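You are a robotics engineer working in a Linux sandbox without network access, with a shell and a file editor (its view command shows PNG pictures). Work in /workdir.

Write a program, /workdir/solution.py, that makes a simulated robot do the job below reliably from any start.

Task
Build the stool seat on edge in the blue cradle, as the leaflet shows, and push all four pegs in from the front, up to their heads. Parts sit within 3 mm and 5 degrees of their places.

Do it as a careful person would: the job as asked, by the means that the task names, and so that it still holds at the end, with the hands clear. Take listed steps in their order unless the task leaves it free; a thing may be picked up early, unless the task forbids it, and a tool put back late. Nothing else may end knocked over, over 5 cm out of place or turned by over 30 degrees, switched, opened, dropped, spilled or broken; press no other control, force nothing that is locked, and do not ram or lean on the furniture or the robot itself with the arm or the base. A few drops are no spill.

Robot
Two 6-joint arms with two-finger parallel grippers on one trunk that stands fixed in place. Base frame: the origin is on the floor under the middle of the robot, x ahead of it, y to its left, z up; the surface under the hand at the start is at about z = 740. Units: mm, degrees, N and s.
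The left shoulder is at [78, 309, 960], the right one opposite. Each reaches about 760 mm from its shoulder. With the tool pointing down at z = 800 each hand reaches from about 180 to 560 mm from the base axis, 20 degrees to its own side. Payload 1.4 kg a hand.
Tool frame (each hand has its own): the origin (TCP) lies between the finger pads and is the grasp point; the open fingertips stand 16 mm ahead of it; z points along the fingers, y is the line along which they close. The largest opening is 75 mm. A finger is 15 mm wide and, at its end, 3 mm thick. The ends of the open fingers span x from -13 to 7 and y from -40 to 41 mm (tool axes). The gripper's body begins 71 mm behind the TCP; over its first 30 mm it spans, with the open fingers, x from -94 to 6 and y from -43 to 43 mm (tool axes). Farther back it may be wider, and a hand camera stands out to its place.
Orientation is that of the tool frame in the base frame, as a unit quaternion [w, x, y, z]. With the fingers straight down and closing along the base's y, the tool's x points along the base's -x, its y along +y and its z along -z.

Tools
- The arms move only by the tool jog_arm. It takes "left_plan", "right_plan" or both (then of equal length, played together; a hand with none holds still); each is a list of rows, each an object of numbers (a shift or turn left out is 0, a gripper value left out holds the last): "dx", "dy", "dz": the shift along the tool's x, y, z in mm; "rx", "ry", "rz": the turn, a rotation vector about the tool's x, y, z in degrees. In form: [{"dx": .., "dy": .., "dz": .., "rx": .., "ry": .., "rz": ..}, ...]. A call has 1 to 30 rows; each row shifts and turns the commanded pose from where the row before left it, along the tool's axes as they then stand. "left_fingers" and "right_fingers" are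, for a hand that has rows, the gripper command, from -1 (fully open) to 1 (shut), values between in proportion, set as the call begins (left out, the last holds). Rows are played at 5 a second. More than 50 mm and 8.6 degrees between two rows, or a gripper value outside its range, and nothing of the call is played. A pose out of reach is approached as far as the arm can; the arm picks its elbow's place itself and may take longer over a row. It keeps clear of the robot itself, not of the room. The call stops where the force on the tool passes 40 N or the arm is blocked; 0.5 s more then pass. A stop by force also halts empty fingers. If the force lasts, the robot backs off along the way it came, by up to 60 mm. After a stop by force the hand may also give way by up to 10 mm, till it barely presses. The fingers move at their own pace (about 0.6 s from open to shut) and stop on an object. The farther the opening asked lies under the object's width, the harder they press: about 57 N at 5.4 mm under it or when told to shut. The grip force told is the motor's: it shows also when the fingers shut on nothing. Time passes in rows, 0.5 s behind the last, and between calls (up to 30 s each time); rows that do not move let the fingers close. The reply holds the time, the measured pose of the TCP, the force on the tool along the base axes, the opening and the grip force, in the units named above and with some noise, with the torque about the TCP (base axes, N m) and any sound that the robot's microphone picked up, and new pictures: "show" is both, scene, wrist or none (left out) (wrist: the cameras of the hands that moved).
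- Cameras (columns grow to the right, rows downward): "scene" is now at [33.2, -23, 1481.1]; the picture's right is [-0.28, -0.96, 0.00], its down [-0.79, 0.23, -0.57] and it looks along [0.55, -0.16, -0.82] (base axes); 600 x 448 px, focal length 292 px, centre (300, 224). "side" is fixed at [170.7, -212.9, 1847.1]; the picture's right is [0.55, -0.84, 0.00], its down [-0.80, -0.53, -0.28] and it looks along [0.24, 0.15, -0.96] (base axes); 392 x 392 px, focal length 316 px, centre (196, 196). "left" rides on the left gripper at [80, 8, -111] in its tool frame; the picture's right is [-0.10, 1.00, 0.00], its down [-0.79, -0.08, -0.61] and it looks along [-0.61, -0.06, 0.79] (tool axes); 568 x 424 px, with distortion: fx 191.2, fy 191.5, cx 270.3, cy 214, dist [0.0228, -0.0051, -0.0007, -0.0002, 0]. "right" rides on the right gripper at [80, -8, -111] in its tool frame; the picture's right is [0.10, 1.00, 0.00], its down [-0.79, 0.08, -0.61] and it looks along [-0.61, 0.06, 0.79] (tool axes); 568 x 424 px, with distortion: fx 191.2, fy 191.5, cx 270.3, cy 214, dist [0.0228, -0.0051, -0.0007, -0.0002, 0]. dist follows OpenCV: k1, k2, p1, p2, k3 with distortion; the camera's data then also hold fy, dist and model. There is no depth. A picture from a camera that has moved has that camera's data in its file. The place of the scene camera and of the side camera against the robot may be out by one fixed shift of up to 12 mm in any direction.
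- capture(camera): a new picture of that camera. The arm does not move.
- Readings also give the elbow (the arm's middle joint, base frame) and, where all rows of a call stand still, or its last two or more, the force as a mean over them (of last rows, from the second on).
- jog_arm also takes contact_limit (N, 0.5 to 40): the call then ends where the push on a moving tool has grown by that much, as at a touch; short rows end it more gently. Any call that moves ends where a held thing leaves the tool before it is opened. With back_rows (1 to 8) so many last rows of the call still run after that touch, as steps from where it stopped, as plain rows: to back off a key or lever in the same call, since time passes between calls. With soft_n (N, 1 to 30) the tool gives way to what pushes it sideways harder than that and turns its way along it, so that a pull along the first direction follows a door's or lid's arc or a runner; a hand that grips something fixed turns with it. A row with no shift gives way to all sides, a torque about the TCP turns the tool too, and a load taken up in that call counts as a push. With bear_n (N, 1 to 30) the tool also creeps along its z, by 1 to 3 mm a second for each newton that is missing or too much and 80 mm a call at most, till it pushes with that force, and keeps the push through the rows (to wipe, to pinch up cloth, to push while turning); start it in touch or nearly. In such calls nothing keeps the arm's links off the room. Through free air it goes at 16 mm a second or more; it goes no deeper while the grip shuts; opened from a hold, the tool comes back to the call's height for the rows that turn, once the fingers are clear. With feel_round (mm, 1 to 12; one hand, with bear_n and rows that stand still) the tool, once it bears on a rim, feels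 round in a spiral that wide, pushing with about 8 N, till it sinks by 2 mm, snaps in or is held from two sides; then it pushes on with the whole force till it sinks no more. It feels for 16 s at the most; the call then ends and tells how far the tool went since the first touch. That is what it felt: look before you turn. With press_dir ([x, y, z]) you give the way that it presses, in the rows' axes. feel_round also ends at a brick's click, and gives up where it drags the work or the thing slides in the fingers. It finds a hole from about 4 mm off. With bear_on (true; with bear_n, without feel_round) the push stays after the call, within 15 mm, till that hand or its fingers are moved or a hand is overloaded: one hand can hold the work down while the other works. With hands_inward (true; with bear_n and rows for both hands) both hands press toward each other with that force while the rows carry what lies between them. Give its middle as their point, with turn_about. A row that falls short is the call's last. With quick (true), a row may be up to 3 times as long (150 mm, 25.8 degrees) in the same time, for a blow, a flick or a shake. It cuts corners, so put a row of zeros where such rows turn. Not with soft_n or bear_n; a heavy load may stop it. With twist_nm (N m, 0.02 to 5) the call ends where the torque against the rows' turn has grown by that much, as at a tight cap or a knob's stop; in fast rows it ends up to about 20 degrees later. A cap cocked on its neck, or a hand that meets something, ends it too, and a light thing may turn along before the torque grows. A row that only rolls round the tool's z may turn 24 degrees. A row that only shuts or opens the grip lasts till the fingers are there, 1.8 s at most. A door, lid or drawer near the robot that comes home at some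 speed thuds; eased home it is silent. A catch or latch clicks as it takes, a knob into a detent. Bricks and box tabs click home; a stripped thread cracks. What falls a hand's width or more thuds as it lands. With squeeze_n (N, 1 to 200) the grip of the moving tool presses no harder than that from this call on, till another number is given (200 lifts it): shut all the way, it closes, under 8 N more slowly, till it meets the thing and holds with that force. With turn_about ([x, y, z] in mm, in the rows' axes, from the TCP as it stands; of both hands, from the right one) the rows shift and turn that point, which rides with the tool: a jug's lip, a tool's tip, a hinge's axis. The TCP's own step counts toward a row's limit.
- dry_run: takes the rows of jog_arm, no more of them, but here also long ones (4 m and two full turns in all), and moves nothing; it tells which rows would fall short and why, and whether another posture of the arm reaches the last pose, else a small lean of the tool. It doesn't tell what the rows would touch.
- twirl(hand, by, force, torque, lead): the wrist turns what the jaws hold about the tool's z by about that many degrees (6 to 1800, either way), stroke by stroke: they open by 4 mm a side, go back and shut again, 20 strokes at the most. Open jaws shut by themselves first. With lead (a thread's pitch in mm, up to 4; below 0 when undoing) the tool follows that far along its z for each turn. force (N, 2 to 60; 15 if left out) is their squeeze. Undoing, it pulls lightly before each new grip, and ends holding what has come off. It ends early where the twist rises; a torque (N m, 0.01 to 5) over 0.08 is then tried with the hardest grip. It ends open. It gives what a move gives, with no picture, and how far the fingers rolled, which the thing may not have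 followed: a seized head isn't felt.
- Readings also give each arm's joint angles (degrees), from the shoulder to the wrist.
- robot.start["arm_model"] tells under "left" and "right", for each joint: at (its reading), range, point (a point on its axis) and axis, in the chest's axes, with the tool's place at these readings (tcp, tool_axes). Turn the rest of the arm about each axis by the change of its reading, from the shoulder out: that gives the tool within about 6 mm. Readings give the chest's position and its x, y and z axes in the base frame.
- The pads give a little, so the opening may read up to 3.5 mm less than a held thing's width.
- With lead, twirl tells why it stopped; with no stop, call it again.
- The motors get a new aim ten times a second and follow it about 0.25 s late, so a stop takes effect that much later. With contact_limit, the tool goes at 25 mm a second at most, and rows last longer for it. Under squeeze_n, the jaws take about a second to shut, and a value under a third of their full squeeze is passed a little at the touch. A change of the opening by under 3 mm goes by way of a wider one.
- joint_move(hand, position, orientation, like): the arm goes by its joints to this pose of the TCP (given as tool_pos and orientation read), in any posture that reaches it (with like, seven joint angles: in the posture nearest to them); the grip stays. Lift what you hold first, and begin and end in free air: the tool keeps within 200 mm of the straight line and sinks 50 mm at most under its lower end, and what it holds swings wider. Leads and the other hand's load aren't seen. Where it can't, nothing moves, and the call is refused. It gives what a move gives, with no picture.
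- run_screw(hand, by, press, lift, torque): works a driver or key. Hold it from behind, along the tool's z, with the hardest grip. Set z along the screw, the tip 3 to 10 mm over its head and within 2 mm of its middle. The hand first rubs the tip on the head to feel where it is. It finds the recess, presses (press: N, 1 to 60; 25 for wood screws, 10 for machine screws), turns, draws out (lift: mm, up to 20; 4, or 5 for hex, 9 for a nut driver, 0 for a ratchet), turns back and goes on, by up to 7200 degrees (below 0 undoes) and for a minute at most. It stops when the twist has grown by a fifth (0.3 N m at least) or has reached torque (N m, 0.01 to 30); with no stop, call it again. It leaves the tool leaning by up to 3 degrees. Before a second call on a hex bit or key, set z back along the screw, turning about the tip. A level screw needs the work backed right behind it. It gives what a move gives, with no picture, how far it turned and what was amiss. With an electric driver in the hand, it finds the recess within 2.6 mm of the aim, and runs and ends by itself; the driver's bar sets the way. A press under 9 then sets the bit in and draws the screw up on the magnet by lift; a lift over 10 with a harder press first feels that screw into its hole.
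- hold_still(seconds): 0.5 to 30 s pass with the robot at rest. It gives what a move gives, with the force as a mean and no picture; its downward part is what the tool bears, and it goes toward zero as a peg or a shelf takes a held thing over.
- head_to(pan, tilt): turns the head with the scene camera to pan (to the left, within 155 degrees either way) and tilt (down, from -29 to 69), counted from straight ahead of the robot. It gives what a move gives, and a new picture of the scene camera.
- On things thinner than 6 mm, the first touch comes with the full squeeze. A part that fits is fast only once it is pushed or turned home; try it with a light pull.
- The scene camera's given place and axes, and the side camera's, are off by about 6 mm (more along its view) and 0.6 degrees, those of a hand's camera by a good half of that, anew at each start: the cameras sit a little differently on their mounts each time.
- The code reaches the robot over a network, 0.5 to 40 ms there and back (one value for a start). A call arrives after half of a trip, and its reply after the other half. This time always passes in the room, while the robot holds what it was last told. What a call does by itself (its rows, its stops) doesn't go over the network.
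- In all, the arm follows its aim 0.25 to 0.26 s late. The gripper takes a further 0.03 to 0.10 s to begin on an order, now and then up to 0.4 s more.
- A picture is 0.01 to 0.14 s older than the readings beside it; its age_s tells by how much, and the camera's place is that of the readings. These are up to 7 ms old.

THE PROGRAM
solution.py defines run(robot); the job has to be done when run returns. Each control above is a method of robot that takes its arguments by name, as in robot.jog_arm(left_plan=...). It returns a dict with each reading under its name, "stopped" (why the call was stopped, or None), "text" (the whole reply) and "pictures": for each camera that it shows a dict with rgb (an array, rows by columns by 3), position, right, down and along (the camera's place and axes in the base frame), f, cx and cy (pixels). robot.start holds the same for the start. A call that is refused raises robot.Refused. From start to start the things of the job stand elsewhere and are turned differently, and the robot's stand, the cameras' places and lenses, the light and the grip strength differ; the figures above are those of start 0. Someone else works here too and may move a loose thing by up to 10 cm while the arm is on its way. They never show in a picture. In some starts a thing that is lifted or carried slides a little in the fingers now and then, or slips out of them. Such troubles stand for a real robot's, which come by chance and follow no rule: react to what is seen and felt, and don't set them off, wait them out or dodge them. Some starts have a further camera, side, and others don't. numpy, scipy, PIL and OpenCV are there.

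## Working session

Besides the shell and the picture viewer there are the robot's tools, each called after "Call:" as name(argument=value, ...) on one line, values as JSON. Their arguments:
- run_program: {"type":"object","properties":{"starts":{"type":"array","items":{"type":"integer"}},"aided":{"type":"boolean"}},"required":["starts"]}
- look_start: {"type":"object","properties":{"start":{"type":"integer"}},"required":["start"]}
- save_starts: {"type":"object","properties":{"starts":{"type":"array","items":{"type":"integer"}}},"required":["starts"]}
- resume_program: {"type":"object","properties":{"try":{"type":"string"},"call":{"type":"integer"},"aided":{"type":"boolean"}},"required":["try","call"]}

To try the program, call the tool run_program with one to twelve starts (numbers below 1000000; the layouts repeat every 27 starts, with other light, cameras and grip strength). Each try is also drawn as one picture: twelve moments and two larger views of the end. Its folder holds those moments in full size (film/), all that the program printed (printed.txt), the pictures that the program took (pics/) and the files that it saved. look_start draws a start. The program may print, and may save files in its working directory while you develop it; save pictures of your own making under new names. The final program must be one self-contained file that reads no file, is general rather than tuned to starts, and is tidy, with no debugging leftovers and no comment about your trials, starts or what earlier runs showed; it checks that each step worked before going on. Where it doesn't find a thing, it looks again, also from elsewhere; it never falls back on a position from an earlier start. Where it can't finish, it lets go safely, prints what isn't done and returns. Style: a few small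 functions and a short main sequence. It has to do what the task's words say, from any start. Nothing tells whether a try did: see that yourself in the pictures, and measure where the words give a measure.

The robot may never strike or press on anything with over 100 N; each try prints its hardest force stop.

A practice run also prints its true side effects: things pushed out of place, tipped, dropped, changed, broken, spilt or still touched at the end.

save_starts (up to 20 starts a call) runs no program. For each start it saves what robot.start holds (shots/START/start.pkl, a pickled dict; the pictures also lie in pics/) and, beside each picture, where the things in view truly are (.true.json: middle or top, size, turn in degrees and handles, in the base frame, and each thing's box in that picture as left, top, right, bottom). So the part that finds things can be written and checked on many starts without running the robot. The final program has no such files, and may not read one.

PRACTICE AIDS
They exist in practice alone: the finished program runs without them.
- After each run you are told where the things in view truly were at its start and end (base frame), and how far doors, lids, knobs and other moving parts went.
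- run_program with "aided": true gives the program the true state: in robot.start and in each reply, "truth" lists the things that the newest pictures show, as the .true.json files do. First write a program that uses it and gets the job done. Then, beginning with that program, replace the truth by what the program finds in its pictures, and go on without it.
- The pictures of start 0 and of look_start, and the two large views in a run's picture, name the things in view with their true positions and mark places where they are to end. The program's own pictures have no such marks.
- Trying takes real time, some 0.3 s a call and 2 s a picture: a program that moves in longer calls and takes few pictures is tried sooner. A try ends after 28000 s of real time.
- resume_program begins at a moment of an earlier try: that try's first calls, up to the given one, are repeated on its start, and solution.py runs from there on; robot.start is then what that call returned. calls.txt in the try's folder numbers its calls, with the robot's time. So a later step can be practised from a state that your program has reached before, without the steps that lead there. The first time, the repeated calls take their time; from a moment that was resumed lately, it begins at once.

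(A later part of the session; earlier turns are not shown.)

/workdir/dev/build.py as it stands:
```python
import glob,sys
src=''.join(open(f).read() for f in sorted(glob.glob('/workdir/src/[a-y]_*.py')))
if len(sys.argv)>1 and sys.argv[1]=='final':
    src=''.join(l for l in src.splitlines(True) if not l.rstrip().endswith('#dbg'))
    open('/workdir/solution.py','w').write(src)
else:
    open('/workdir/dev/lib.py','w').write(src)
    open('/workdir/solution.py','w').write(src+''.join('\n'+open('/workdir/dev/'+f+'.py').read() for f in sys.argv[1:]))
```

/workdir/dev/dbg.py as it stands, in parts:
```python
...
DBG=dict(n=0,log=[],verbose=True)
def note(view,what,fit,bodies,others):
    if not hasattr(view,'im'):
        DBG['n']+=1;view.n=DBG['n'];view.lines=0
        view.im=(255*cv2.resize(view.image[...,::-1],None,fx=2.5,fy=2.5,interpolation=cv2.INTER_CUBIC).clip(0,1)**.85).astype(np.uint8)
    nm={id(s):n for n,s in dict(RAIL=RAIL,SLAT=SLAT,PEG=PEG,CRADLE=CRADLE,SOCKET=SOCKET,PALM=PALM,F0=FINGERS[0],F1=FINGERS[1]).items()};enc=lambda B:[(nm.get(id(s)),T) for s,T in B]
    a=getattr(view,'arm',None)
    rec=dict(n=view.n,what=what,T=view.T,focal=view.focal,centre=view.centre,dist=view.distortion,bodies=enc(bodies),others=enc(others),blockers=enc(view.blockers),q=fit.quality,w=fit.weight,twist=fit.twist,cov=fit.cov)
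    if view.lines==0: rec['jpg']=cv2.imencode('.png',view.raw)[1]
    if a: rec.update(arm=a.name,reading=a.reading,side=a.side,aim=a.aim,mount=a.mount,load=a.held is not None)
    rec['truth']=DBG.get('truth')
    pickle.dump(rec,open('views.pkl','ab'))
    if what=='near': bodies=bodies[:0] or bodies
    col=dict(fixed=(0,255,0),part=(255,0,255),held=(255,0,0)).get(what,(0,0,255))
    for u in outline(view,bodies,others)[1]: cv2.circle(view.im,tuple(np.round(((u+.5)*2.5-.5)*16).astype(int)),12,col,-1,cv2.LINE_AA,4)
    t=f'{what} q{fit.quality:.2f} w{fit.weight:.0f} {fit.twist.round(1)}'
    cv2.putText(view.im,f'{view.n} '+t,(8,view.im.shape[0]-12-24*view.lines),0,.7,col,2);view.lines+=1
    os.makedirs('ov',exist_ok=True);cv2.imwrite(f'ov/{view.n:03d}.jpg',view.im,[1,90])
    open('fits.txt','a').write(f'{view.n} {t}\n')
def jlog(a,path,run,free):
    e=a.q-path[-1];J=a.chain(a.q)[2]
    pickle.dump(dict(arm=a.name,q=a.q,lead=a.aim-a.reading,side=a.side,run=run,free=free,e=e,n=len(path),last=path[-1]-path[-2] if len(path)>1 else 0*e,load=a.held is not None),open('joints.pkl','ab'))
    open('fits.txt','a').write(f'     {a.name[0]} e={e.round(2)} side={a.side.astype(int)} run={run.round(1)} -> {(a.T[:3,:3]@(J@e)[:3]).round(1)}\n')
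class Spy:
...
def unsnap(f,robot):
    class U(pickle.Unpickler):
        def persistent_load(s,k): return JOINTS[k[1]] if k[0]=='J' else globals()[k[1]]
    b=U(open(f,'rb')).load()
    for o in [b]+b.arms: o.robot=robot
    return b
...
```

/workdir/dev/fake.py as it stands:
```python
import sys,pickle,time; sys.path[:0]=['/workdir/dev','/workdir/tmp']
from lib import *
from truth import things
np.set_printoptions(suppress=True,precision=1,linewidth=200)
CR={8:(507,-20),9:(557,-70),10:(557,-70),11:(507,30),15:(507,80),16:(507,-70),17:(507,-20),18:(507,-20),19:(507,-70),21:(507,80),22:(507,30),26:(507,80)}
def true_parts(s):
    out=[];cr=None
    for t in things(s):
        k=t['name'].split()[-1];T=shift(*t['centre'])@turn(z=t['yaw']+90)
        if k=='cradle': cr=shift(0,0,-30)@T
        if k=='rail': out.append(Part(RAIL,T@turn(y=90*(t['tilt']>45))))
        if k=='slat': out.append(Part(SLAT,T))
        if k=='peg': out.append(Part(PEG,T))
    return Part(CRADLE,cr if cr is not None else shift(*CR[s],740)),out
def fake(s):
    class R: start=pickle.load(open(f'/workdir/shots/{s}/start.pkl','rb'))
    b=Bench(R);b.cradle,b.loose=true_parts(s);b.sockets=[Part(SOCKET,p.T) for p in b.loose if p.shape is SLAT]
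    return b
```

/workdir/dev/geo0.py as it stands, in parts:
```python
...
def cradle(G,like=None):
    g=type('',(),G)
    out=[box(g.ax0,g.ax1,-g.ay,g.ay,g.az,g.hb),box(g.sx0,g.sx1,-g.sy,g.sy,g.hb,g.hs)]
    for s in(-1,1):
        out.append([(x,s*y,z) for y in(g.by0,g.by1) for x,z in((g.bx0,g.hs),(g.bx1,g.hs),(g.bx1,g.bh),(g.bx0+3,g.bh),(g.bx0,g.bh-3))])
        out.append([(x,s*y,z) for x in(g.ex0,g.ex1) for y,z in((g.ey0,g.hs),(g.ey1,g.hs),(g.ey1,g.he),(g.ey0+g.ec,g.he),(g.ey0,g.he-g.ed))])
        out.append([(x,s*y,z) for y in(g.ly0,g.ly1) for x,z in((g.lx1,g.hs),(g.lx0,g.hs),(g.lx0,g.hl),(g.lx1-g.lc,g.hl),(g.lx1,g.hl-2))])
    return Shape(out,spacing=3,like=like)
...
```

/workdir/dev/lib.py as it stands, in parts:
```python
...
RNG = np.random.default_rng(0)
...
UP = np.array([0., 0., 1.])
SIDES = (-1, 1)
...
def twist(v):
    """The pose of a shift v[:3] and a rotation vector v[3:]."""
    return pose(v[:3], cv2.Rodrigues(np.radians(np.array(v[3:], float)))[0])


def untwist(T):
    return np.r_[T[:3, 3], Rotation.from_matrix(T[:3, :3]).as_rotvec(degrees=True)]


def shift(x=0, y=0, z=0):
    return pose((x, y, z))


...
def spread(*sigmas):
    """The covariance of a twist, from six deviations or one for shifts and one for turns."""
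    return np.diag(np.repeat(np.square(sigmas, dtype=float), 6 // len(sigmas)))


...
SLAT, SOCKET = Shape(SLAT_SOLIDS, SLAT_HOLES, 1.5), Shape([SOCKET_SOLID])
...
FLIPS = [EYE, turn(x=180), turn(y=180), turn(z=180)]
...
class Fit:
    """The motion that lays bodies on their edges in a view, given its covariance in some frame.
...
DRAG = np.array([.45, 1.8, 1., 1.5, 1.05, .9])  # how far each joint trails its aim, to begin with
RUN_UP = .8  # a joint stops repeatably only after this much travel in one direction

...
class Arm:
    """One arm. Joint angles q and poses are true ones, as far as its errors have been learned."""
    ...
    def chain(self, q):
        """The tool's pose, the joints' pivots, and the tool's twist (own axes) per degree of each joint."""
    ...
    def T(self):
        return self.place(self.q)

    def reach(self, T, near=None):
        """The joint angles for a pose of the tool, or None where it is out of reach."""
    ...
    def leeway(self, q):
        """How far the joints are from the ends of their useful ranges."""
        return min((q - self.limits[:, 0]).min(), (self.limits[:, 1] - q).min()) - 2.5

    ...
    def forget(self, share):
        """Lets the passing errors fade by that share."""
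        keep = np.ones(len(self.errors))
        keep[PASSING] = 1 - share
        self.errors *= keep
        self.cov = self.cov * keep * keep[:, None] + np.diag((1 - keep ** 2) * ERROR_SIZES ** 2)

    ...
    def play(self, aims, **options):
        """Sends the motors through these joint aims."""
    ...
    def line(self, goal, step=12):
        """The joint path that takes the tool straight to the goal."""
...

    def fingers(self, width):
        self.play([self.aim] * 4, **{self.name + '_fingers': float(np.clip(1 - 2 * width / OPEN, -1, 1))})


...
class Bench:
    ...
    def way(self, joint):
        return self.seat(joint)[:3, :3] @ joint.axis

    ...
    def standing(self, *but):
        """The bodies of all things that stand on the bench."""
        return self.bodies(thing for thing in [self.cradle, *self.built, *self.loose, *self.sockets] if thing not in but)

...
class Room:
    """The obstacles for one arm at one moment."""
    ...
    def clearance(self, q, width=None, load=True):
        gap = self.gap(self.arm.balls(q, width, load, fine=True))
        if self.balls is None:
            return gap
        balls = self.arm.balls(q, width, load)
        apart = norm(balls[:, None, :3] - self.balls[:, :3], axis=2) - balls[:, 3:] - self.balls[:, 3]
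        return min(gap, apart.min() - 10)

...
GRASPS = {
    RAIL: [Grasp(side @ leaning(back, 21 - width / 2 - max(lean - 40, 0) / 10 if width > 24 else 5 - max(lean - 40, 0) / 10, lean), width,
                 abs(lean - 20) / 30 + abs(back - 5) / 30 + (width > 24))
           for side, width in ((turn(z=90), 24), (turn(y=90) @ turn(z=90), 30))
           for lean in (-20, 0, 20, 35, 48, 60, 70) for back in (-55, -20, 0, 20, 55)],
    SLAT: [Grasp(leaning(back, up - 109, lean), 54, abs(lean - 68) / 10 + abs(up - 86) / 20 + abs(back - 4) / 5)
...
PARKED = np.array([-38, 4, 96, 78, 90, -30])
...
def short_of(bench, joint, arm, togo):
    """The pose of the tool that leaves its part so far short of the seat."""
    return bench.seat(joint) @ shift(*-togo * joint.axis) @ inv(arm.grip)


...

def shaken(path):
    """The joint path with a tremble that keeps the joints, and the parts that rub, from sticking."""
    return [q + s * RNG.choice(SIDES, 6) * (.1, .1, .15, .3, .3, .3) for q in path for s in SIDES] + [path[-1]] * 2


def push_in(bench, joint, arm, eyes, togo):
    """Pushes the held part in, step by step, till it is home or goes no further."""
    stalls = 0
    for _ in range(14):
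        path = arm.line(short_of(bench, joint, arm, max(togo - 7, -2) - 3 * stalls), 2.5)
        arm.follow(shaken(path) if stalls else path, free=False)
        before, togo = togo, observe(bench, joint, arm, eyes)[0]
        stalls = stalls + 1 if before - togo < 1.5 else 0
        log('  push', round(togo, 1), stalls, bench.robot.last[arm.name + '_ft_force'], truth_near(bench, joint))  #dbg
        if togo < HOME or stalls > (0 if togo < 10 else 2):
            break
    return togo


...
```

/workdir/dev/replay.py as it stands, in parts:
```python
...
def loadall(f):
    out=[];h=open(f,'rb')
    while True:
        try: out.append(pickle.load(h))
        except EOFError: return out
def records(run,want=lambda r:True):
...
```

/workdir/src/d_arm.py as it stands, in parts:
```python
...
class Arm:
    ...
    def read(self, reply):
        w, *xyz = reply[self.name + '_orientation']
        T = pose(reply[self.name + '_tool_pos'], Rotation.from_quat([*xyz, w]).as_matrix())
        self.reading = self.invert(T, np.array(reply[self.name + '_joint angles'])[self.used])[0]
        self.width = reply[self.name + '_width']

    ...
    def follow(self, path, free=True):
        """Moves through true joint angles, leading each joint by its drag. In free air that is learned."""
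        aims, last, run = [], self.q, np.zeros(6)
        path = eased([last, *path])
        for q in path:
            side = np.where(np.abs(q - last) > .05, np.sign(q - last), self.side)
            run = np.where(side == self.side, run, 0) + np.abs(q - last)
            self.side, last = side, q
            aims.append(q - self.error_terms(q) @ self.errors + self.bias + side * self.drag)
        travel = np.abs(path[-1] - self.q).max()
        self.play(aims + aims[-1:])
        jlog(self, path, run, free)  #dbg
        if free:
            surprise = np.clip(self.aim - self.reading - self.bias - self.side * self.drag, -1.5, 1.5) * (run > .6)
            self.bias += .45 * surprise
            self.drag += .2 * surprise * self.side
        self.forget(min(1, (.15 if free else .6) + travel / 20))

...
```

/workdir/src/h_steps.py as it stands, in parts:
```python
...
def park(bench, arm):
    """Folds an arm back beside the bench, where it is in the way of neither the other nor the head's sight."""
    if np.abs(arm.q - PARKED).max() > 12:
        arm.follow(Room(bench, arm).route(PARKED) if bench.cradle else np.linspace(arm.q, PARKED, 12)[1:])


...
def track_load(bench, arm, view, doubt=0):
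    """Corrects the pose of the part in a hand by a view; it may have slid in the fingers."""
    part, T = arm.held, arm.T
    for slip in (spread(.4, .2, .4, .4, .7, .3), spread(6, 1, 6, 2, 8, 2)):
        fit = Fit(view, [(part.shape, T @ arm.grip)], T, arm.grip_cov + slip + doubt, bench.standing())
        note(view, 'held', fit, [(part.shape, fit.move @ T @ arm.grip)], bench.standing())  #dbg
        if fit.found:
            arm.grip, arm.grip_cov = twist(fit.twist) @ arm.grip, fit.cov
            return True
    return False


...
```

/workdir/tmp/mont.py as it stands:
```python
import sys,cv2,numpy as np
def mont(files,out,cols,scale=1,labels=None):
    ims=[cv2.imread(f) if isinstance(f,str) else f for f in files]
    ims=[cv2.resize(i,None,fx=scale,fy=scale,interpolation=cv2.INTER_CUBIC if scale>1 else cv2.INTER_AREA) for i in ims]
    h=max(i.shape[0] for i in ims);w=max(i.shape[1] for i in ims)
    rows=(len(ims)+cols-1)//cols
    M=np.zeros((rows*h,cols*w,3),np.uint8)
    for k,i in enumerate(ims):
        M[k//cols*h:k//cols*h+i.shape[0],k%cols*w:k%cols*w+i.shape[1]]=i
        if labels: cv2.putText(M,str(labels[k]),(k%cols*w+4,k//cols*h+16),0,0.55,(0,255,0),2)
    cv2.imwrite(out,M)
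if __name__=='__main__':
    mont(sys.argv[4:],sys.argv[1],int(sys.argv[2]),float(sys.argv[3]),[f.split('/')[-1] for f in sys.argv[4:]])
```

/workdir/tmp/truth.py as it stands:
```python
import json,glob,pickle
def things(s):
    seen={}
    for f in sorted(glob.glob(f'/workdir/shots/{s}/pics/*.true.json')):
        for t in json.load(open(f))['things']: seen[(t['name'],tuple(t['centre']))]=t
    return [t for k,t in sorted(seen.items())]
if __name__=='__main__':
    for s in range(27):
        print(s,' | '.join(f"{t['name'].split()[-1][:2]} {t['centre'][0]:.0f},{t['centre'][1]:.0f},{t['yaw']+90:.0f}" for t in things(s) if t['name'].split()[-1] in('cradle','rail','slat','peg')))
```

View /workdir/tmp/m.png

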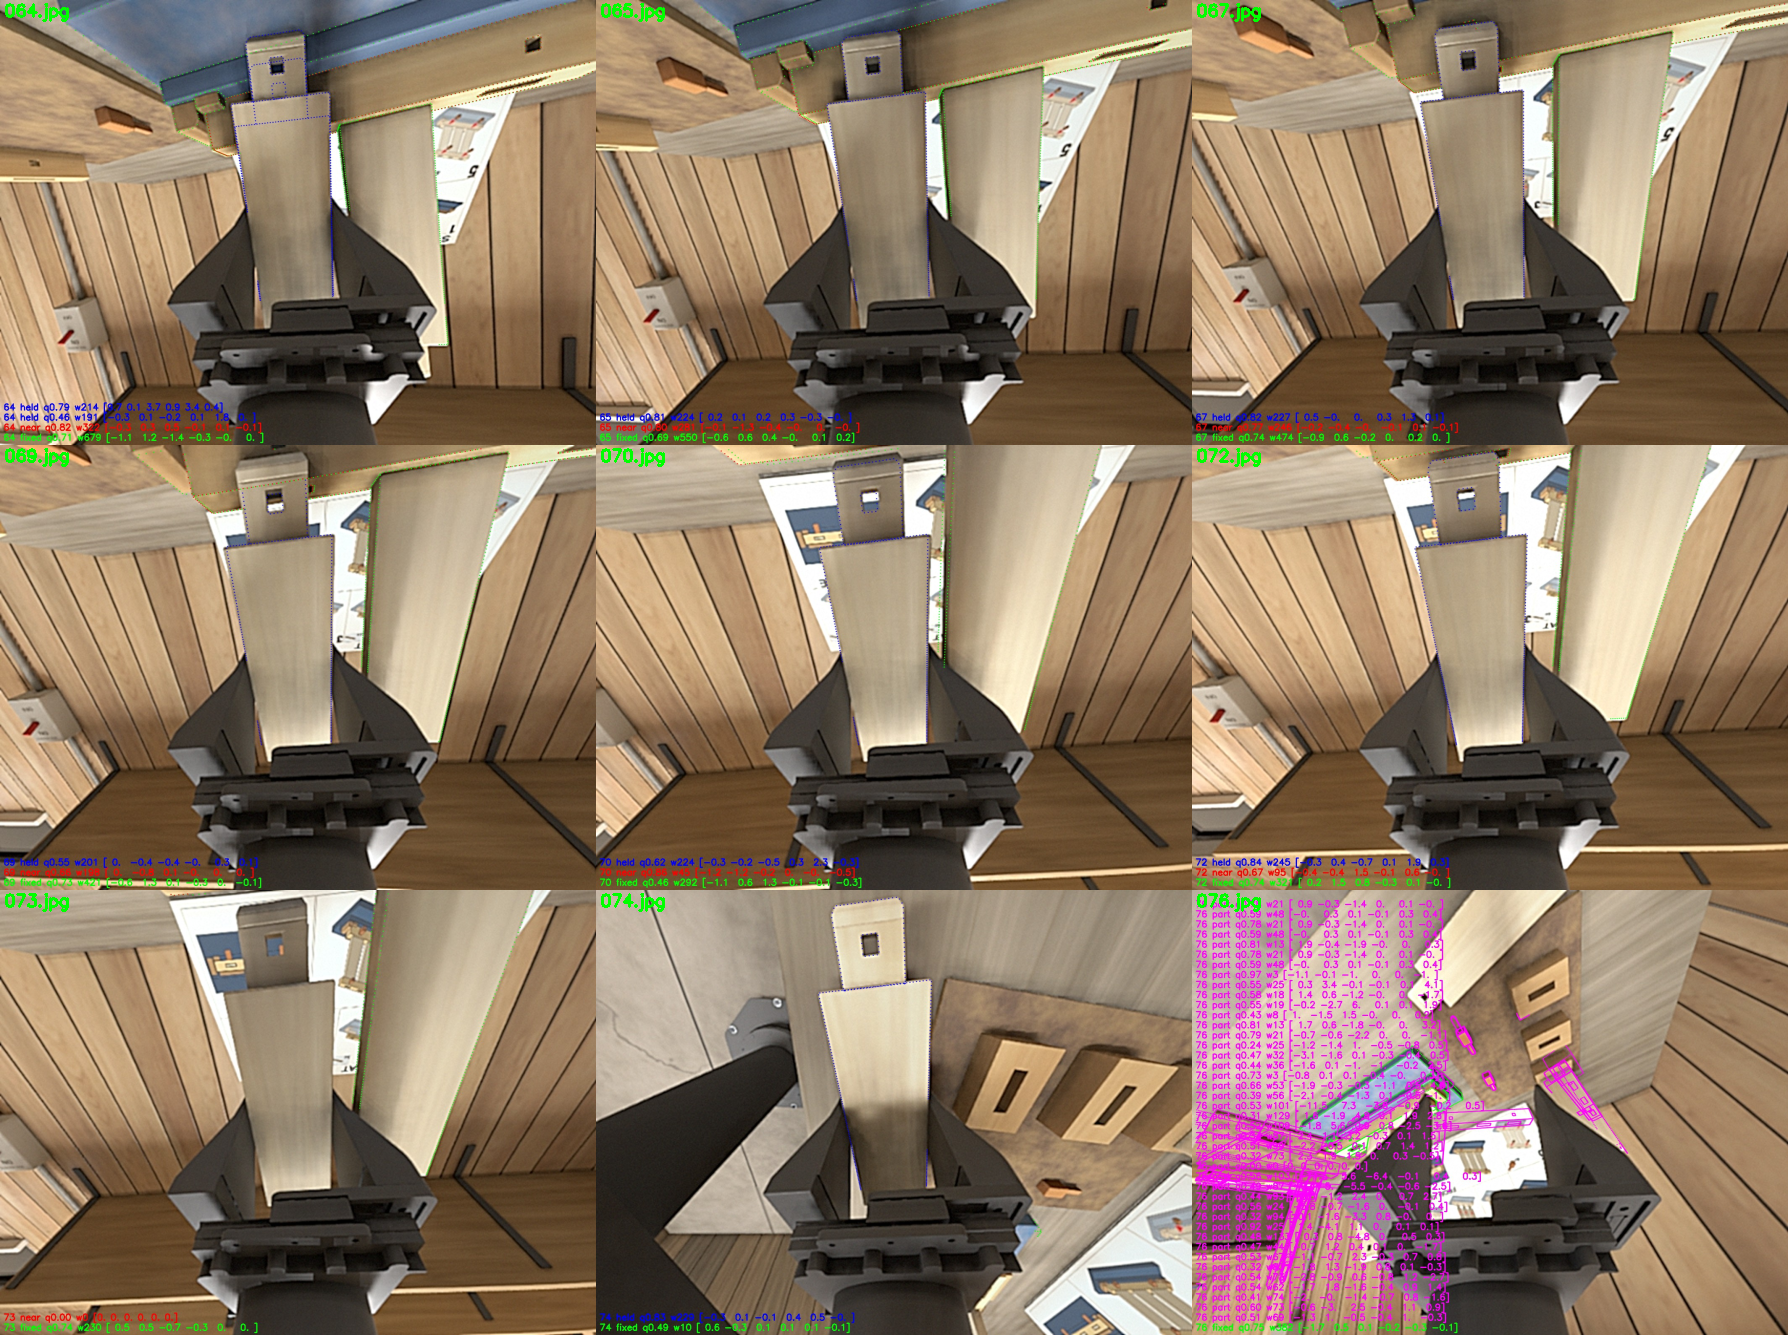

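```bash
cd /workdir
export OMP_NUM_THREADS=1 OPENBLAS_NUM_THREADS=1; cat > tmp/j1.py <<'E'
import sys;sys.path[:0]=['/workdir/dev','/workdir/tmp']
from replay import *
import glob
for f in sorted(glob.glob('/workdir/runs/0[12]*/joints.pkl')):
    R=loadall(f)
    for arm in('left','right'):
        r=[x for x in R if x['arm']==arm and x['free']]
        if '022' in f and arm=='left': r=r[:22]
        if len(r)<8: continue
        out=''
        L=np.array([x['lead'] for x in r]);S=np.array([x['side'] for x in r]);U=np.array([x['run'] for x in r])
        D=[];B=[];SD=[]
        for j in range(6):
            m=U[:,j]>.6;A=np.c_[S[m,j],np.ones(m.sum())];c=np.linalg.lstsq(A,L[m,j],rcond=None)[0];D.append(c[0]);B.append(c[1]);SD.append((L[m,j]-A@c).std())
        print(f.split('/')[-2],arm[0],len(r),'D/D0',(np.array(D)/DRAG).round(2),'B',np.round(B,2),'sd',np.round(SD,2))
E
python3 tmp/j1.py
cat > tmp/h1.py <<'E'
import sys;sys.path[:0]=['/workdir/dev','/workdir/tmp']
from replay import *
for r in records('022_start0',lambda r:r['what']=='held' and r['n'] in(15,16,20,28,29,33,41,42,43,46,55,65,69,70)):
    v=r['view'];Tt=v.T@inv(r['mount']);s,T=r['bodies'][0];o=[]
    for k in range(3):
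        t=time.time();f=Fit(v,[(s,T)],Tt,spread(7,1,7,1.5,6,1.5),r['others'],guesses=400);o.append(f'{f.quality:.2f} {f.twist.round(0)}')
    print(r['n'],f"{r['q']:.2f}",*o,f'{time.time()-t:.2f}s')
E
python3 tmp/h1.py
```

```text
012_start1 l 26 D/D0 [0.83 0.85 1.03 0.91 0.96 1.  ] B [-0.04 -0.17 -0.22 -0.33 -0.01  0.  ] sd [0.14 0.36 0.26 0.46 0.22 0.16]
013_start1 r 8 D/D0 [0.88 0.66 1.34 1.09 1.01 0.96] B [-0.03 -0.08 -0.54  0.14 -0.09 -0.02] sd [0.12 0.35 0.17 0.28 0.2  0.18]
015_start1 l 13 D/D0 [1.02 0.26 0.92 0.38 0.88 1.05] B [ 0.1   0.83 -0.19  0.68 -0.15  0.08] sd [0.12 0.19 0.22 0.34 0.26 0.13]
018_start1 r 8 D/D0 [1.18 0.8  1.19 0.95 0.8  0.87] B [ 0.05 -0.29 -0.44  0.25 -0.13  0.09] sd [0.07 0.16 0.19 0.19 0.17 0.16]
022_start0 l 22 D/D0 [1.31 0.74 1.05 0.72 0.91 0.79] B [-0.   -0.08 -0.   -0.14  0.14  0.02] sd [0.18 0.32 0.59 0.54 0.16 0.19]
022_start0 r 21 D/D0 [0.98 0.79 1.06 0.9  0.85 1.03] B [-0.   -0.11 -0.25  0.02  0.06 -0.02] sd [0.1  0.22 0.22 0.21 0.2  0.14]
15 0.88 0.88 [ 0. -0.  0.  0.  0. -0.] 0.88 [ 0. -0.  0.  0.  0. -0.] 0.88 [ 0. -0.  0.  0.  0. -0.] 0.04s
16 0.86 0.86 [ 0. -0. -0.  0.  0. -0.] 0.86 [ 0. -0. -0.  0.  0. -0.] 0.86 [ 0. -0. -0.  0.  0. -0.] 0.04s
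20 0.88 0.88 [ 0. -0. -0.  0.  0. -0.] 0.88 [ 0. -0. -0.  0.  0. -0.] 0.88 [ 0. -0. -0.  0.  0. -0.] 0.04s
28 0.75 0.75 [-0. -0.  0. -0.  0. -0.] 0.75 [-0. -0.  0. -0.  0. -0.] 0.75 [-0. -0.  0. -0.  0. -0.] 0.04s
29 0.81 0.82 [ 0. -0. -0. -0. -0. -0.] 0.82 [ 0. -0. -0. -0. -0. -0.] 0.82 [ 0. -0. -0. -0. -0. -0.] 0.04s
33 0.80 0.80 [ 0. -0. -0. -1. -0. -1.] 0.80 [ 0. -0. -0. -1. -0. -1.] 0.80 [ 0. -0. -0. -1. -0. -1.] 0.03s
41 0.72 0.73 [-1. -0.  1. -0.  1.  0.] 0.73 [-1. -0.  1. -0.  1.  0.] 0.73 [-1. -0.  1. -0.  1.  0.] 0.04s
42 0.54 0.83 [11. -0.  3. -1. -1. -0.] 0.83 [11. -0.  3. -1. -1. -0.] 0.83 [11. -0.  3. -1. -1. -0.] 0.04s
43 0.57 0.79 [10. -0.  4. -1. -0. -0.] 0.79 [10. -0.  4. -1. -0. -0.] 0.79 [10. -0.  4. -1. -0. -0.] 0.04s
46 0.58 0.77 [10.  0.  5.  0.  1.  0.] 0.77 [10.  0.  5.  0.  1.  0.] 0.77 [10.  0.  5.  0.  1.  0.] 0.04s
55 0.55 0.84 [10.  0.  4. -0.  1. -0.] 0.84 [10.  0.  4. -0.  1. -0.] 0.84 [10.  0.  4. -0.  1. -0.] 0.04s
65 0.81 0.81 [ 0.  0.  0.  0. -0.  0.] 0.81 [ 0.  0.  0.  0. -0.  0.] 0.81 [ 0.  0.  0.  0. -0.  0.] 0.04s
69 0.55 0.82 [-0.  0. -1.  0.  6. -0.] 0.81 [-0.  0. -1.  0.  6. -0.] 0.82 [-0.  0. -1.  0.  6. -0.] 0.04s
70 0.62 0.84 [-0.  1. -0. -0.  4.  0.] 0.84 [-0.  1. -0. -0.  4.  0.] 0.84 [-0.  1. -0. -0.  4.  0.] 0.04s
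```

```bash
cd /workdir/runs/022_start0 && ls | head -30; sed -n '60,75p' calls.txt | cut -c1-250; ls -la --time-style=full-iso | head -8
```

```text
calls.txt
film
film.png
fits.txt
joints.pkl
ov
pics
printed.txt
snap_118.pkl
snap_142.pkl
snap_164.pkl
snap_189.pkl
snap_228.pkl
snap_232.pkl
snap_236.pkl
snap_24.pkl
snap_240.pkl
snap_244.pkl
snap_248.pkl
snap_252.pkl
snap_53.pkl
snap_81.pkl
solution.py
views.pkl
60 148.7 s jog_arm
61 149.4 s jog_arm
62 151.1 s jog_arm
63 153.6 s jog_arm
64 154.3 s jog_arm
65 161.1 s jog_arm
66 161.8 s jog_arm
67 164.1 s jog_arm
68 164.8 s jog_arm
69 167.1 s jog_arm
70 167.8 s jog_arm
71 169.4 s jog_arm
72 170.2 s jog_arm
73 171.7 s jog_arm
74 172.5 s jog_arm
75 175.3 s jog_arm
total 39660
drwxr-xr-x  5 agent agent     4096 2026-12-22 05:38:39.284732494 +0000 .
drwxr-xr-x 34 agent agent     4096 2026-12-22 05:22:40.084697436 +0000 ..
-rw-r--r--  1 agent agent     5118 1970-01-01 00:00:00.000000000 +0000 calls.txt
drwxr-xr-x  2 agent agent     4096 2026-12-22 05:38:39.260732493 +0000 film
-rw-r--r--  1 agent agent  1661287 1970-01-01 00:00:00.000000000 +0000 film.png
-rw-r--r--  1 agent agent    80505 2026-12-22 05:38:16.073808875 +0000 fits.txt
-rw-r--r--  1 agent agent    85169 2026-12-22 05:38:16.069807825 +0000 joints.pkl
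```

```bash
cd /workdir/runs && ls --time-style=full-iso -l 022_start0/ov | awk '{print $9,substr($7,4,5)}' | head -80 | tr '\n' ' '; echo; for d in 021_start* ; do echo $d $(stat -c '%y' $d/solution.py | cut -c12-19) $(stat -c '%y' $d/printed.txt| cut -c12-19) $(ls -l --time-style=full-iso $d/*.pkl | awk '{print substr($7,1,8)}' | tr '\n' ' ') $(tail -1 $d/calls.txt); done; nproc; free -g
```

```text
  001.jpg 24:26 002.jpg 23:12 003.jpg 23:19 004.jpg 23:23 005.jpg 23:29 006.jpg 24:27 007.jpg 23:48 008.jpg 23:56 009.jpg 24:02 010.jpg 24:07 011.jpg 24:27 012.jpg 24:43 013.jpg 24:46 014.jpg 24:50 015.jpg 25:01 016.jpg 25:13 017.jpg 25:20 018.jpg 25:24 019.jpg 25:29 020.jpg 25:33 021.jpg 25:38 022.jpg 25:43 023.jpg 25:49 024.jpg 25:55 025.jpg 26:07 026.jpg 26:11 027.jpg 26:14 028.jpg 26:23 029.jpg 26:36 030.jpg 26:41 031.jpg 26:46 032.jpg 26:50 033.jpg 26:56 034.jpg 27:03 035.jpg 27:13 036.jpg 27:19 037.jpg 27:27 038.jpg 27:31 039.jpg 27:35 040.jpg 27:38 041.jpg 27:47 042.jpg 28:06 043.jpg 28:11 044.jpg 28:18 045.jpg 28:25 046.jpg 28:32 047.jpg 28:40 048.jpg 28:46 049.jpg 28:53 050.jpg 28:59 051.jpg 29:09 052.jpg 29:19 053.jpg 29:31 054.jpg 29:39 055.jpg 29:45 056.jpg 29:52 057.jpg 29:59 058.jpg 30:07 059.jpg 30:15 060.jpg 30:22 061.jpg 30:28 062.jpg 30:39 063.jpg 30:50 064.jpg 31:01 065.jpg 31:09 066.jpg 31:18 067.jpg 31:25 068.jpg 31:34 069.jpg 31:42 070.jpg 31:49 071.jpg 31:55 072.jpg 32:01 073.jpg 32:08 074.jpg 32:34 075.jpg 34:00 076.jpg 34:01 077.jpg 34:01 078.jpg 34:01 079.jpg 34:00 
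021_start0 04:57:33 04:58:41 04:58:41 04:58:41 04:58:39 26 60.0 s jog_arm
021_start10 04:57:03 04:58:16 04:58:16 04:58:16 04:58:15 26 60.6 s jog_arm
021_start13 04:56:30 04:57:46 04:57:46 04:57:46 04:57:44 26 60.9 s jog_arm
021_start15 04:56:32 04:57:49 04:57:49 04:57:49 04:57:46 26 62.1 s jog_arm
021_start19 04:56:32 04:57:48 04:57:48 04:57:48 04:57:45 26 63.0 s jog_arm
021_start2 04:57:34 04:58:45 04:58:45 04:58:45 04:58:43 26 62.1 s jog_arm
021_start21 04:57:02 04:58:17 04:58:17 04:58:17 04:58:15 26 61.6 s jog_arm
021_start22 04:57:00 04:58:15 04:58:15 04:58:15 04:58:13 26 62.8 s jog_arm
021_start4 04:56:33 04:57:46 04:57:46 04:57:46 04:57:44 26 62.0 s jog_arm
021_start7 04:57:01 04:58:17 04:58:17 04:58:17 04:58:15 26 61.2 s jog_arm
2
               total        used        free      shared  buff/cache   available
Mem:               3           0           3           0           0           3
Swap:              0           0           0
```

```bash
cd /workdir && python3 - <<'E'
import re
def sub(f,a,b,c=1):
    s=open(f).read();assert a in s,(f,a);open(f,'w').write(s.replace(a,b,c))
sub('src/h_steps.py','''    part, T = arm.held, arm.T
    for slip in (spread(.4, .2, .4, .4, .7, .3), spread(6, 1, 6, 2, 8, 2)):
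        fit = Fit(view, [(part.shape, T @ arm.grip)], T, arm.grip_cov + slip + doubt, bench.standing())
        note(view, 'held', fit, [(part.shape, fit.move @ T @ arm.grip)], bench.standing())  #dbg
        if fit.found:
            arm.grip, arm.grip_cov = twist(fit.twist) @ arm.grip, fit.cov
            return True
    return False
''','''    bodies = [(arm.held.shape, arm.T @ arm.grip)]
    fit, slid = (Fit(view, bodies, arm.T, arm.grip_cov + slip + doubt, bench.standing(), guesses=400)
                 for slip in (spread(.4, .2, .4, .4, .7, .3), spread(8, 1, 8, 1.5, 7, 1.5)))
    if slid.weight > .7 * fit.weight and slid.quality > fit.quality + .06:
        fit = slid
    note(view, 'held' if fit is not slid else 'SLID', fit, [(arm.held.shape, fit.move @ arm.T @ arm.grip)], bench.standing())  #dbg
    if fit.found:
        arm.grip, arm.grip_cov = twist(fit.twist) @ arm.grip, fit.cov
    return fit.found
''')
sub('src/d_arm.py','''            self.bias += .45 * surprise
            self.drag += .2 * surprise * self.side
''','''            self.bias = np.clip(self.bias + .4 * surprise, -.5 * DRAG, .5 * DRAG)
            self.drag = np.clip(self.drag + .2 * surprise * self.side, .6 * DRAG, 1.4 * DRAG)
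''')
sub('dev/dbg.py',"load=a.held is not None),open('joints.pkl','ab'))","load=a.held is not None,J=J,T=a.T,f=a.robot.last[a.name+'_ft_force'],m=a.robot.last[a.name+'_torque']),open('joints.pkl','ab'))")
sub('dev/dbg.py',"def note(view,what,fit,bodies,others):\n","def note(view,what,fit,bodies,others):\n    if what=='part' and sys._getframe(3).f_code.co_name=='sightings': return\n")
E
cat > dev/x1.py <<'E'
def run(robot):
    b=unsnap('/workdir/runs/022_start0/snap_24.pkl',Spy(robot))
    for a in b.arms:
        park(b,a)
        q0=a.q
        for k in range(14):
            a.follow(np.linspace(a.q,q0+RNG.choice(SIDES,6)*RNG.uniform(1,5,6),5)[1:])
E
python3 dev/build.py dbg x1
```

```text
(no output)
```

Call:
resume_program(try="022_start0", call=24)

```text
start 0: the program ran to its end; ended at 131 s after 29 calls; force stops 0; side effects: none; picture: runs/023_start0/film.png
truly, at the start (base frame, mm): seat slat middle [456.0, 206.0, 859.0], turned -95.0 degrees; seat slat middle [535.0, 198.0, 859.0], turned -95.0 degrees; seat slat middle [615.0, 191.0, 859.0], turned -95.0 degrees; mortised rail middle [489.0, -402.0, 764.0], turned 7.0 degrees; square peg middle [476.0, 93.0, 756.0], turned -95.0 degrees; square peg middle [431.0, -338.0, 756.0], turned -83.0 degrees; mortised rail middle [477.0, -496.0, 764.0], turned 17.0 degrees; square peg middle [575.0, 84.0, 756.0], turned -95.0 degrees; square peg middle [531.0, -327.0, 756.0], turned -83.0 degrees; seat cradle middle [507.0, -120.0, 770.0], turned -90.0 degrees; parts board middle [488.0, -397.0, 744.0], turned -83.0 degrees; parts board middle [531.0, 153.0, 759.0], turned -95.0 degrees
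truly, at the end (base frame, mm): seat slat middle [456.0, 206.0, 859.0], turned -95.0 degrees; seat slat middle [535.0, 198.0, 859.0], turned -95.0 degrees; seat slat middle [615.0, 191.0, 859.0], turned -95.0 degrees; mortised rail middle [489.0, -402.0, 764.0], turned 7.0 degrees; square peg middle [476.0, 93.0, 756.0], turned -95.0 degrees; square peg middle [431.0, -338.0, 756.0], turned -83.0 degrees; mortised rail middle [477.0, -496.0, 764.0], turned 17.0 degrees; square peg middle [575.0, 84.0, 756.0], turned -95.0 degrees; square peg middle [531.0, -327.0, 756.0], turned -83.0 degrees; parts board middle [488.0, -397.0, 744.0], turned -83.0 degrees
```

```bash
cd /workdir && cat > tmp/k1.py <<'E'
import sys;sys.path[:0]=['/workdir/dev','/workdir/tmp']
from replay import *
R=loadall(f'/workdir/runs/{sys.argv[1]}/joints.pkl')
for arm in('left','right'):
    r=[x for x in R if x['arm']==arm]
    L=np.array([x['lead'] for x in r])
    tau=np.array([np.degrees(x['J'][:3].T@(x['T'][:3,:3].T@x['f']))/1000+x['J'][3:].T@(x['T'][:3,:3].T@x['m']) for x in r])
    for j in range(6):
        A=np.c_[L[:,j],np.ones(len(L))];c=np.linalg.lstsq(A,tau[:,j],rcond=None)[0]
        print(arm,j,'K Nm/rad',np.degrees(c[0]).round(1),'off',c[1].round(2),'res',(tau[:,j]-A@c).std().round(3),'sd',tau[:,j].std().round(3))
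E
python3 tmp/k1.py 023_start0
```

```text
left 0 K Nm/rad -38.2 off -0.03 res 0.102 sd 0.39
left 1 K Nm/rad -11.9 off -0.17 res 0.642 sd 0.677
left 2 K Nm/rad -82.2 off 0.33 res 0.724 sd 1.462
left 3 K Nm/rad -19.0 off -0.3 res 0.862 sd 0.925
left 4 K Nm/rad -4.0 off -0.0 res 0.283 sd 0.29
left 5 K Nm/rad -10.1 off -0.03 res 0.09 sd 0.143
right 0 K Nm/rad -31.2 off 0.02 res 0.178 sd 0.318
right 1 K Nm/rad -7.7 off 0.12 res 0.714 sd 0.73
right 2 K Nm/rad -75.2 off -0.08 res 0.709 sd 1.659
right 3 K Nm/rad -0.5 off 0.04 res 0.965 sd 0.965
right 4 K Nm/rad -1.3 off -0.0 res 0.181 sd 0.182
right 5 K Nm/rad -3.0 off 0.0 res 0.102 sd 0.111
```

```bash
cd /workdir && cat > tmp/k1.py <<'E'
import sys;sys.path[:0]=['/workdir/dev','/workdir/tmp']
from replay import *
R=loadall(f'/workdir/runs/{sys.argv[1]}/joints.pkl')
for arm in('left','right'):
    r=[x for x in R if x['arm']==arm];A=[];y=[]
    for x in r:
        Rm=x['T'][:3,:3];Jw=np.vstack([np.degrees(Rm@x['J'][:3])/1000,Rm@x['J'][3:]])
        A.append(-inv(Jw.T)*np.radians(x['lead']));y.append(np.r_[x['f'],x['m']])
    A=np.array(A);y=np.array(y)
    for rows in (slice(0,3),slice(3,6)):
        a=A[:,rows].reshape(-1,6);b=y[:,rows].ravel();K=np.linalg.lstsq(a,b,rcond=None)[0];print(arm,K.round(1),(b-a@K).std().round(2),b.std().round(2))
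    print(np.c_[[x['lead'] for x in r],y][:8])
E
python3 tmp/k1.py 023_start0
```

```text
left [ 42.9  30.3  39.3  -4.1 -26.1   7.3] 0.99 3.08
left [-1.7 -0.2  0.2  5.3  4.5  4.9] 0.03 0.08
[[ 0.43  0.78  0.92 -1.   -0.89 -0.68 -1.5   0.1   2.9   0.01  0.15  0.05]
 [ 0.65 -1.43 -0.94  0.83  1.14 -0.26 -0.6   1.7  -4.2   0.02 -0.12  0.02]
 [-0.51 -1.25  0.85 -1.14 -0.8  -0.6   4.1   1.8   2.8  -0.03  0.12  0.11]
 [ 0.37  0.81  1.22  0.71  0.73  0.52 -0.6   0.6   3.   -0.05 -0.17 -0.07]
 [-0.59 -1.27  1.14 -1.1  -0.99  0.3   5.    2.3   3.9  -0.01  0.13 -0.02]
 [ 0.55  0.68 -0.71 -1.35  0.97 -0.55 -4.9  -2.8  -2.6  -0.12  0.04  0.05]
 [ 0.51 -1.35  1.13 -1.15 -0.77 -0.49  4.2   5.2   3.4  -0.01  0.13  0.09]
 [-0.57  0.97  1.    0.9   0.83  0.67  1.4  -0.3   2.8  -0.02 -0.13 -0.06]]
right [29.8 38.5 42.8  6.9 10.8 -0.1] 0.61 3.36
right [ 2.7 -0.6  0.8  5.9  5.1  5.2] 0.04 0.1
[[-0.29 -1.6   1.    1.27 -0.9  -1.12  5.7  -3.    2.5  -0.13 -0.06 -0.1 ]
 [ 0.42 -1.5   0.99 -1.17 -1.03 -1.03  5.   -4.2   3.6   0.01  0.14 -0.08]
 [-0.59  0.82 -1.28  1.29 -1.08  0.83 -3.5   5.3  -4.3  -0.16 -0.04  0.1 ]
 [ 0.52 -1.32 -1.49 -1.3  -0.89 -0.92 -0.7  -0.7  -3.3   0.01  0.16 -0.11]
 [ 0.74 -1.34  0.99 -1.32 -0.55 -0.62  5.1  -4.6   4.7   0.03  0.13 -0.1 ]
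 [-0.64  0.85  0.95  1.27  0.74  0.57  0.9   0.6   2.6   0.01 -0.16  0.07]
 [ 0.56  0.99 -1.51 -0.99  1.27 -0.86 -6.2   3.7  -3.1   0.14  0.03 -0.13]
 [-0.2   0.71 -1.17 -1.22  1.17  0.99 -5.    3.5  -3.5   0.14  0.    0.11]]
```

```bash
cd /workdir
cat > tmp/sub.py <<'E'
def sub(f,a,b,c=1):
    f='/workdir/src/'+[x for x in __import__('os').listdir('/workdir/src') if x.startswith(f)][0] if len(f)==1 else f
    s=open(f).read();assert a in s,(f,a);open(f,'w').write(s.replace(a,b,c))
E
PYTHONPATH=tmp python3 - <<'E'
from sub import sub
sub('d','''RUN_UP = .8''','''SPRINGS = np.array([40, 40, 40, 5, 5, 5])  # the joints' stiffness in N m per radian
RUN_UP = .8''')
sub('d','''    def fingers(self, width):''','''    def shove(self, force):
        """Presses briefly with a force, leading each joint as far as its spring needs for that."""
        T, _, J = self.chain(self.q)
        lead = np.degrees(force @ T[:3, :3] @ np.degrees(J[:3]) / 1000 / SPRINGS)
        self.play([np.clip(self.aim + share * lead, *(self.limits + (2, -2)).T) for share in (.3, .6, 1, 1, .6, .3, 0, 0)])
        self.forget(.8)

    def fingers(self, width):''')
sub('i','''def shaken(path):
    """The joint path with a tremble that keeps the joints, and the parts that rub, from sticking."""
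    return [q + s * RNG.choice(SIDES, 6) * (.1, .1, .15, .3, .3, .3) for q in path for s in SIDES] + [path[-1]] * 2


''','')
sub('i','''        path = arm.line(short_of(bench, joint, arm, max(togo - 7, -2) - 3 * stalls), 2.5)
        arm.follow(shaken(path) if stalls else path, free=False)
''','''        arm.follow(arm.line(short_of(bench, joint, arm, max(togo - 7, -2)), 2.5), free=False)
        if stalls:
            arm.shove(2.5 * stalls * bench.way(joint))
''')
sub('i','stalls > (0 if togo < 10 else 2)','stalls > (0 if togo < 10 else 3)')
E
python3 dev/build.py dbg; export OMP_NUM_THREADS=1 OPENBLAS_NUM_THREADS=1; cat > tmp/p2.py <<'E'
import sys,time;sys.path[:0]=['/workdir/dev','/workdir/tmp']
from fake import *
for s in (6,7,16,21,24):
    b=fake(s);a=b.arms[0]
    for x in b.arms: x.reading=PARKED.astype(float)
    S=sorted([p for p in b.loose if p.shape is SLAT],key=lambda p:p.T[0,3])
    print(s,[ (p.T[:2,3].round(),untwist(p.T)[5].round()) for p in S],a.pivots[0],b.cradle.T[:2,3])
    for p in S:
        room=Room(b,a,alone=True);o=''
        for g in GRASPS[SLAT][::3]+GRASPS[SLAT][2::3]:
            T=min((p.T@X@g.T for X in FLIPS),key=lambda T:T[2,2]-T[0,2])
            for off in (0*UP,-60*T[:3,2],45*UP):
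                q=a.reach(shift(*off)@T);o+=' X' if q is None else f' {room.clearance(q,75,False):.0f}/{a.leeway(q):.0f}'
            o+=' |'
        print('  ',o);b.loose.remove(p)
print(a.limits)
E
python3 tmp/p2.py
```

```text
6 [(array([408., 326.]), np.float64(8.0)), (array([487., 337.]), np.float64(8.0)), (array([566., 348.]), np.float64(8.0))] [ 60.  299.9 919.1] [507. -20.]
    11/5 X 11/8 | 11/9 X 11/12 | 11/6 X 11/9 | 6/2 X 11/4 | 11/3 X 11/6 | 11/7 X 11/10 | 11/4 X 11/7 | X X 11/2 |
    11/24 35/12 11/26 | 11/27 33/16 11/29 | 11/24 35/12 11/26 | 11/14 33/8 11/22 | 11/22 43/10 11/24 | 11/25 41/14 11/27 | 11/22 43/10 11/24 | 11/13 26/6 11/20 |
    4/36 30/30 11/45 | 11/46 33/35 11/49 | 11/38 35/31 11/46 | 2/26 21/22 11/36 | 4/35 34/28 11/43 | 11/44 41/33 11/47 | 11/37 43/29 11/44 | 2/25 25/21 11/35 |
7 [(array([406., 293.]), np.float64(1.0)), (array([486., 294.]), np.float64(1.0)), (array([566., 295.]), np.float64(1.0))] [ 60.1 299.9 919.1] [507. -20.]
    11/5 X 11/7 | 11/8 X 11/11 | 11/5 X 11/8 | 3/1 X 11/4 | 11/3 X 11/5 | 11/6 X 11/9 | 11/3 X 11/6 | X X 11/2 |
    11/23 35/11 11/25 | 11/26 33/15 11/29 | 11/23 35/11 11/26 | 11/14 30/7 11/21 | 11/21 43/9 11/23 | 11/24 41/13 11/27 | 11/21 43/10 11/24 | 11/13 24/5 11/19 |
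    4/35 30/30 11/45 | 11/45 33/34 11/49 | 11/37 35/30 11/45 | 1/25 21/22 11/36 | 4/34 33/28 11/42 | 11/44 41/32 11/46 | 11/36 42/28 11/43 | 1/24 25/21 11/35 |
16 [(array([391., 277.]), np.float64(4.0)), (array([471., 283.]), np.float64(4.0)), (array([551., 289.]), np.float64(4.0))] [ 60.  300.  918.8] [507. -70.]
    9/2 X 11/5 | 11/5 X 11/9 | 11/2 X 11/6 | X X 11/1 | 3/0 X 11/3 | 11/3 X 11/7 | 10/0 X 11/4 | X X X |
    11/20 35/8 11/22 | 11/23 33/13 11/26 | 11/20 35/9 11/23 | 11/12 20/4 11/18 | 11/18 35/6 11/20 | 11/21 41/11 11/24 | 11/18 43/7 11/21 | 11/11 14/2 11/16 |
    4/34 30/26 11/41 | 11/43 33/31 11/45 | 11/36 35/27 11/41 | 2/24 21/21 11/34 | 4/33 33/24 11/39 | 11/41 41/29 11/43 | 11/35 42/25 11/39 | 2/22 25/20 11/34 |
21 [(array([388., 399.]), np.float64(9.0)), (array([468., 411.]), np.float64(9.0)), (array([547., 423.]), np.float64(9.0))] [ 60.1 299.9 919.1] [507.  80.]
    10/4 X 11/7 | 11/8 X 11/11 | 11/5 X 11/8 | -5/1 X 11/3 | 4/2 X 11/5 | 11/6 X 11/9 | 11/3 X 11/6 | X X 11/2 |
    11/23 35/11 11/24 | 11/26 33/15 11/28 | 11/23 35/11 11/25 | 11/14 22/7 11/21 | 11/21 37/9 11/22 | 11/24 41/13 11/26 | 11/21 43/9 11/23 | 11/13 16/5 11/19 |
    4/35 30/29 11/44 | 11/45 33/33 11/48 | 11/37 35/29 11/44 | 2/25 21/22 11/35 | 4/34 33/27 11/42 | 11/44 41/31 11/46 | 11/36 42/27 11/42 | 2/24 25/21 11/35 |
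24 [(array([401., 310.]), np.float64(14.0)), (array([478., 330.]), np.float64(14.0)), (array([556., 350.]), np.float64(14.0))] [ 60.2 300.2 919.3] [507. -20.]
    11/5 X 11/7 | 11/8 X 11/11 | 11/5 X 11/8 | 4/2 X 11/4 | 11/3 X 11/6 | 11/6 X 11/10 | 11/3 X 11/7 | -3/0 X 11/2 |
    11/22 35/11 11/24 | 11/26 33/15 11/28 | 11/23 35/11 11/25 | 11/14 30/7 11/21 | 11/20 43/9 11/22 | 11/24 41/13 11/26 | 11/21 43/9 11/23 | 11/13 24/5 11/19 |
    4/35 30/29 11/43 | 11/45 33/33 11/47 | 11/37 35/29 11/44 | 2/25 21/22 11/35 | 4/34 33/27 11/41 | 11/43 41/31 11/45 | 11/36 42/27 11/42 | 2/24 25/21 11/35 |
[[-148.  173.]
 [ -88.  118.]
 [   2.  175.]
 [ -88.   88.]
 [   2.  178.]
 [-118.  118.]]
```

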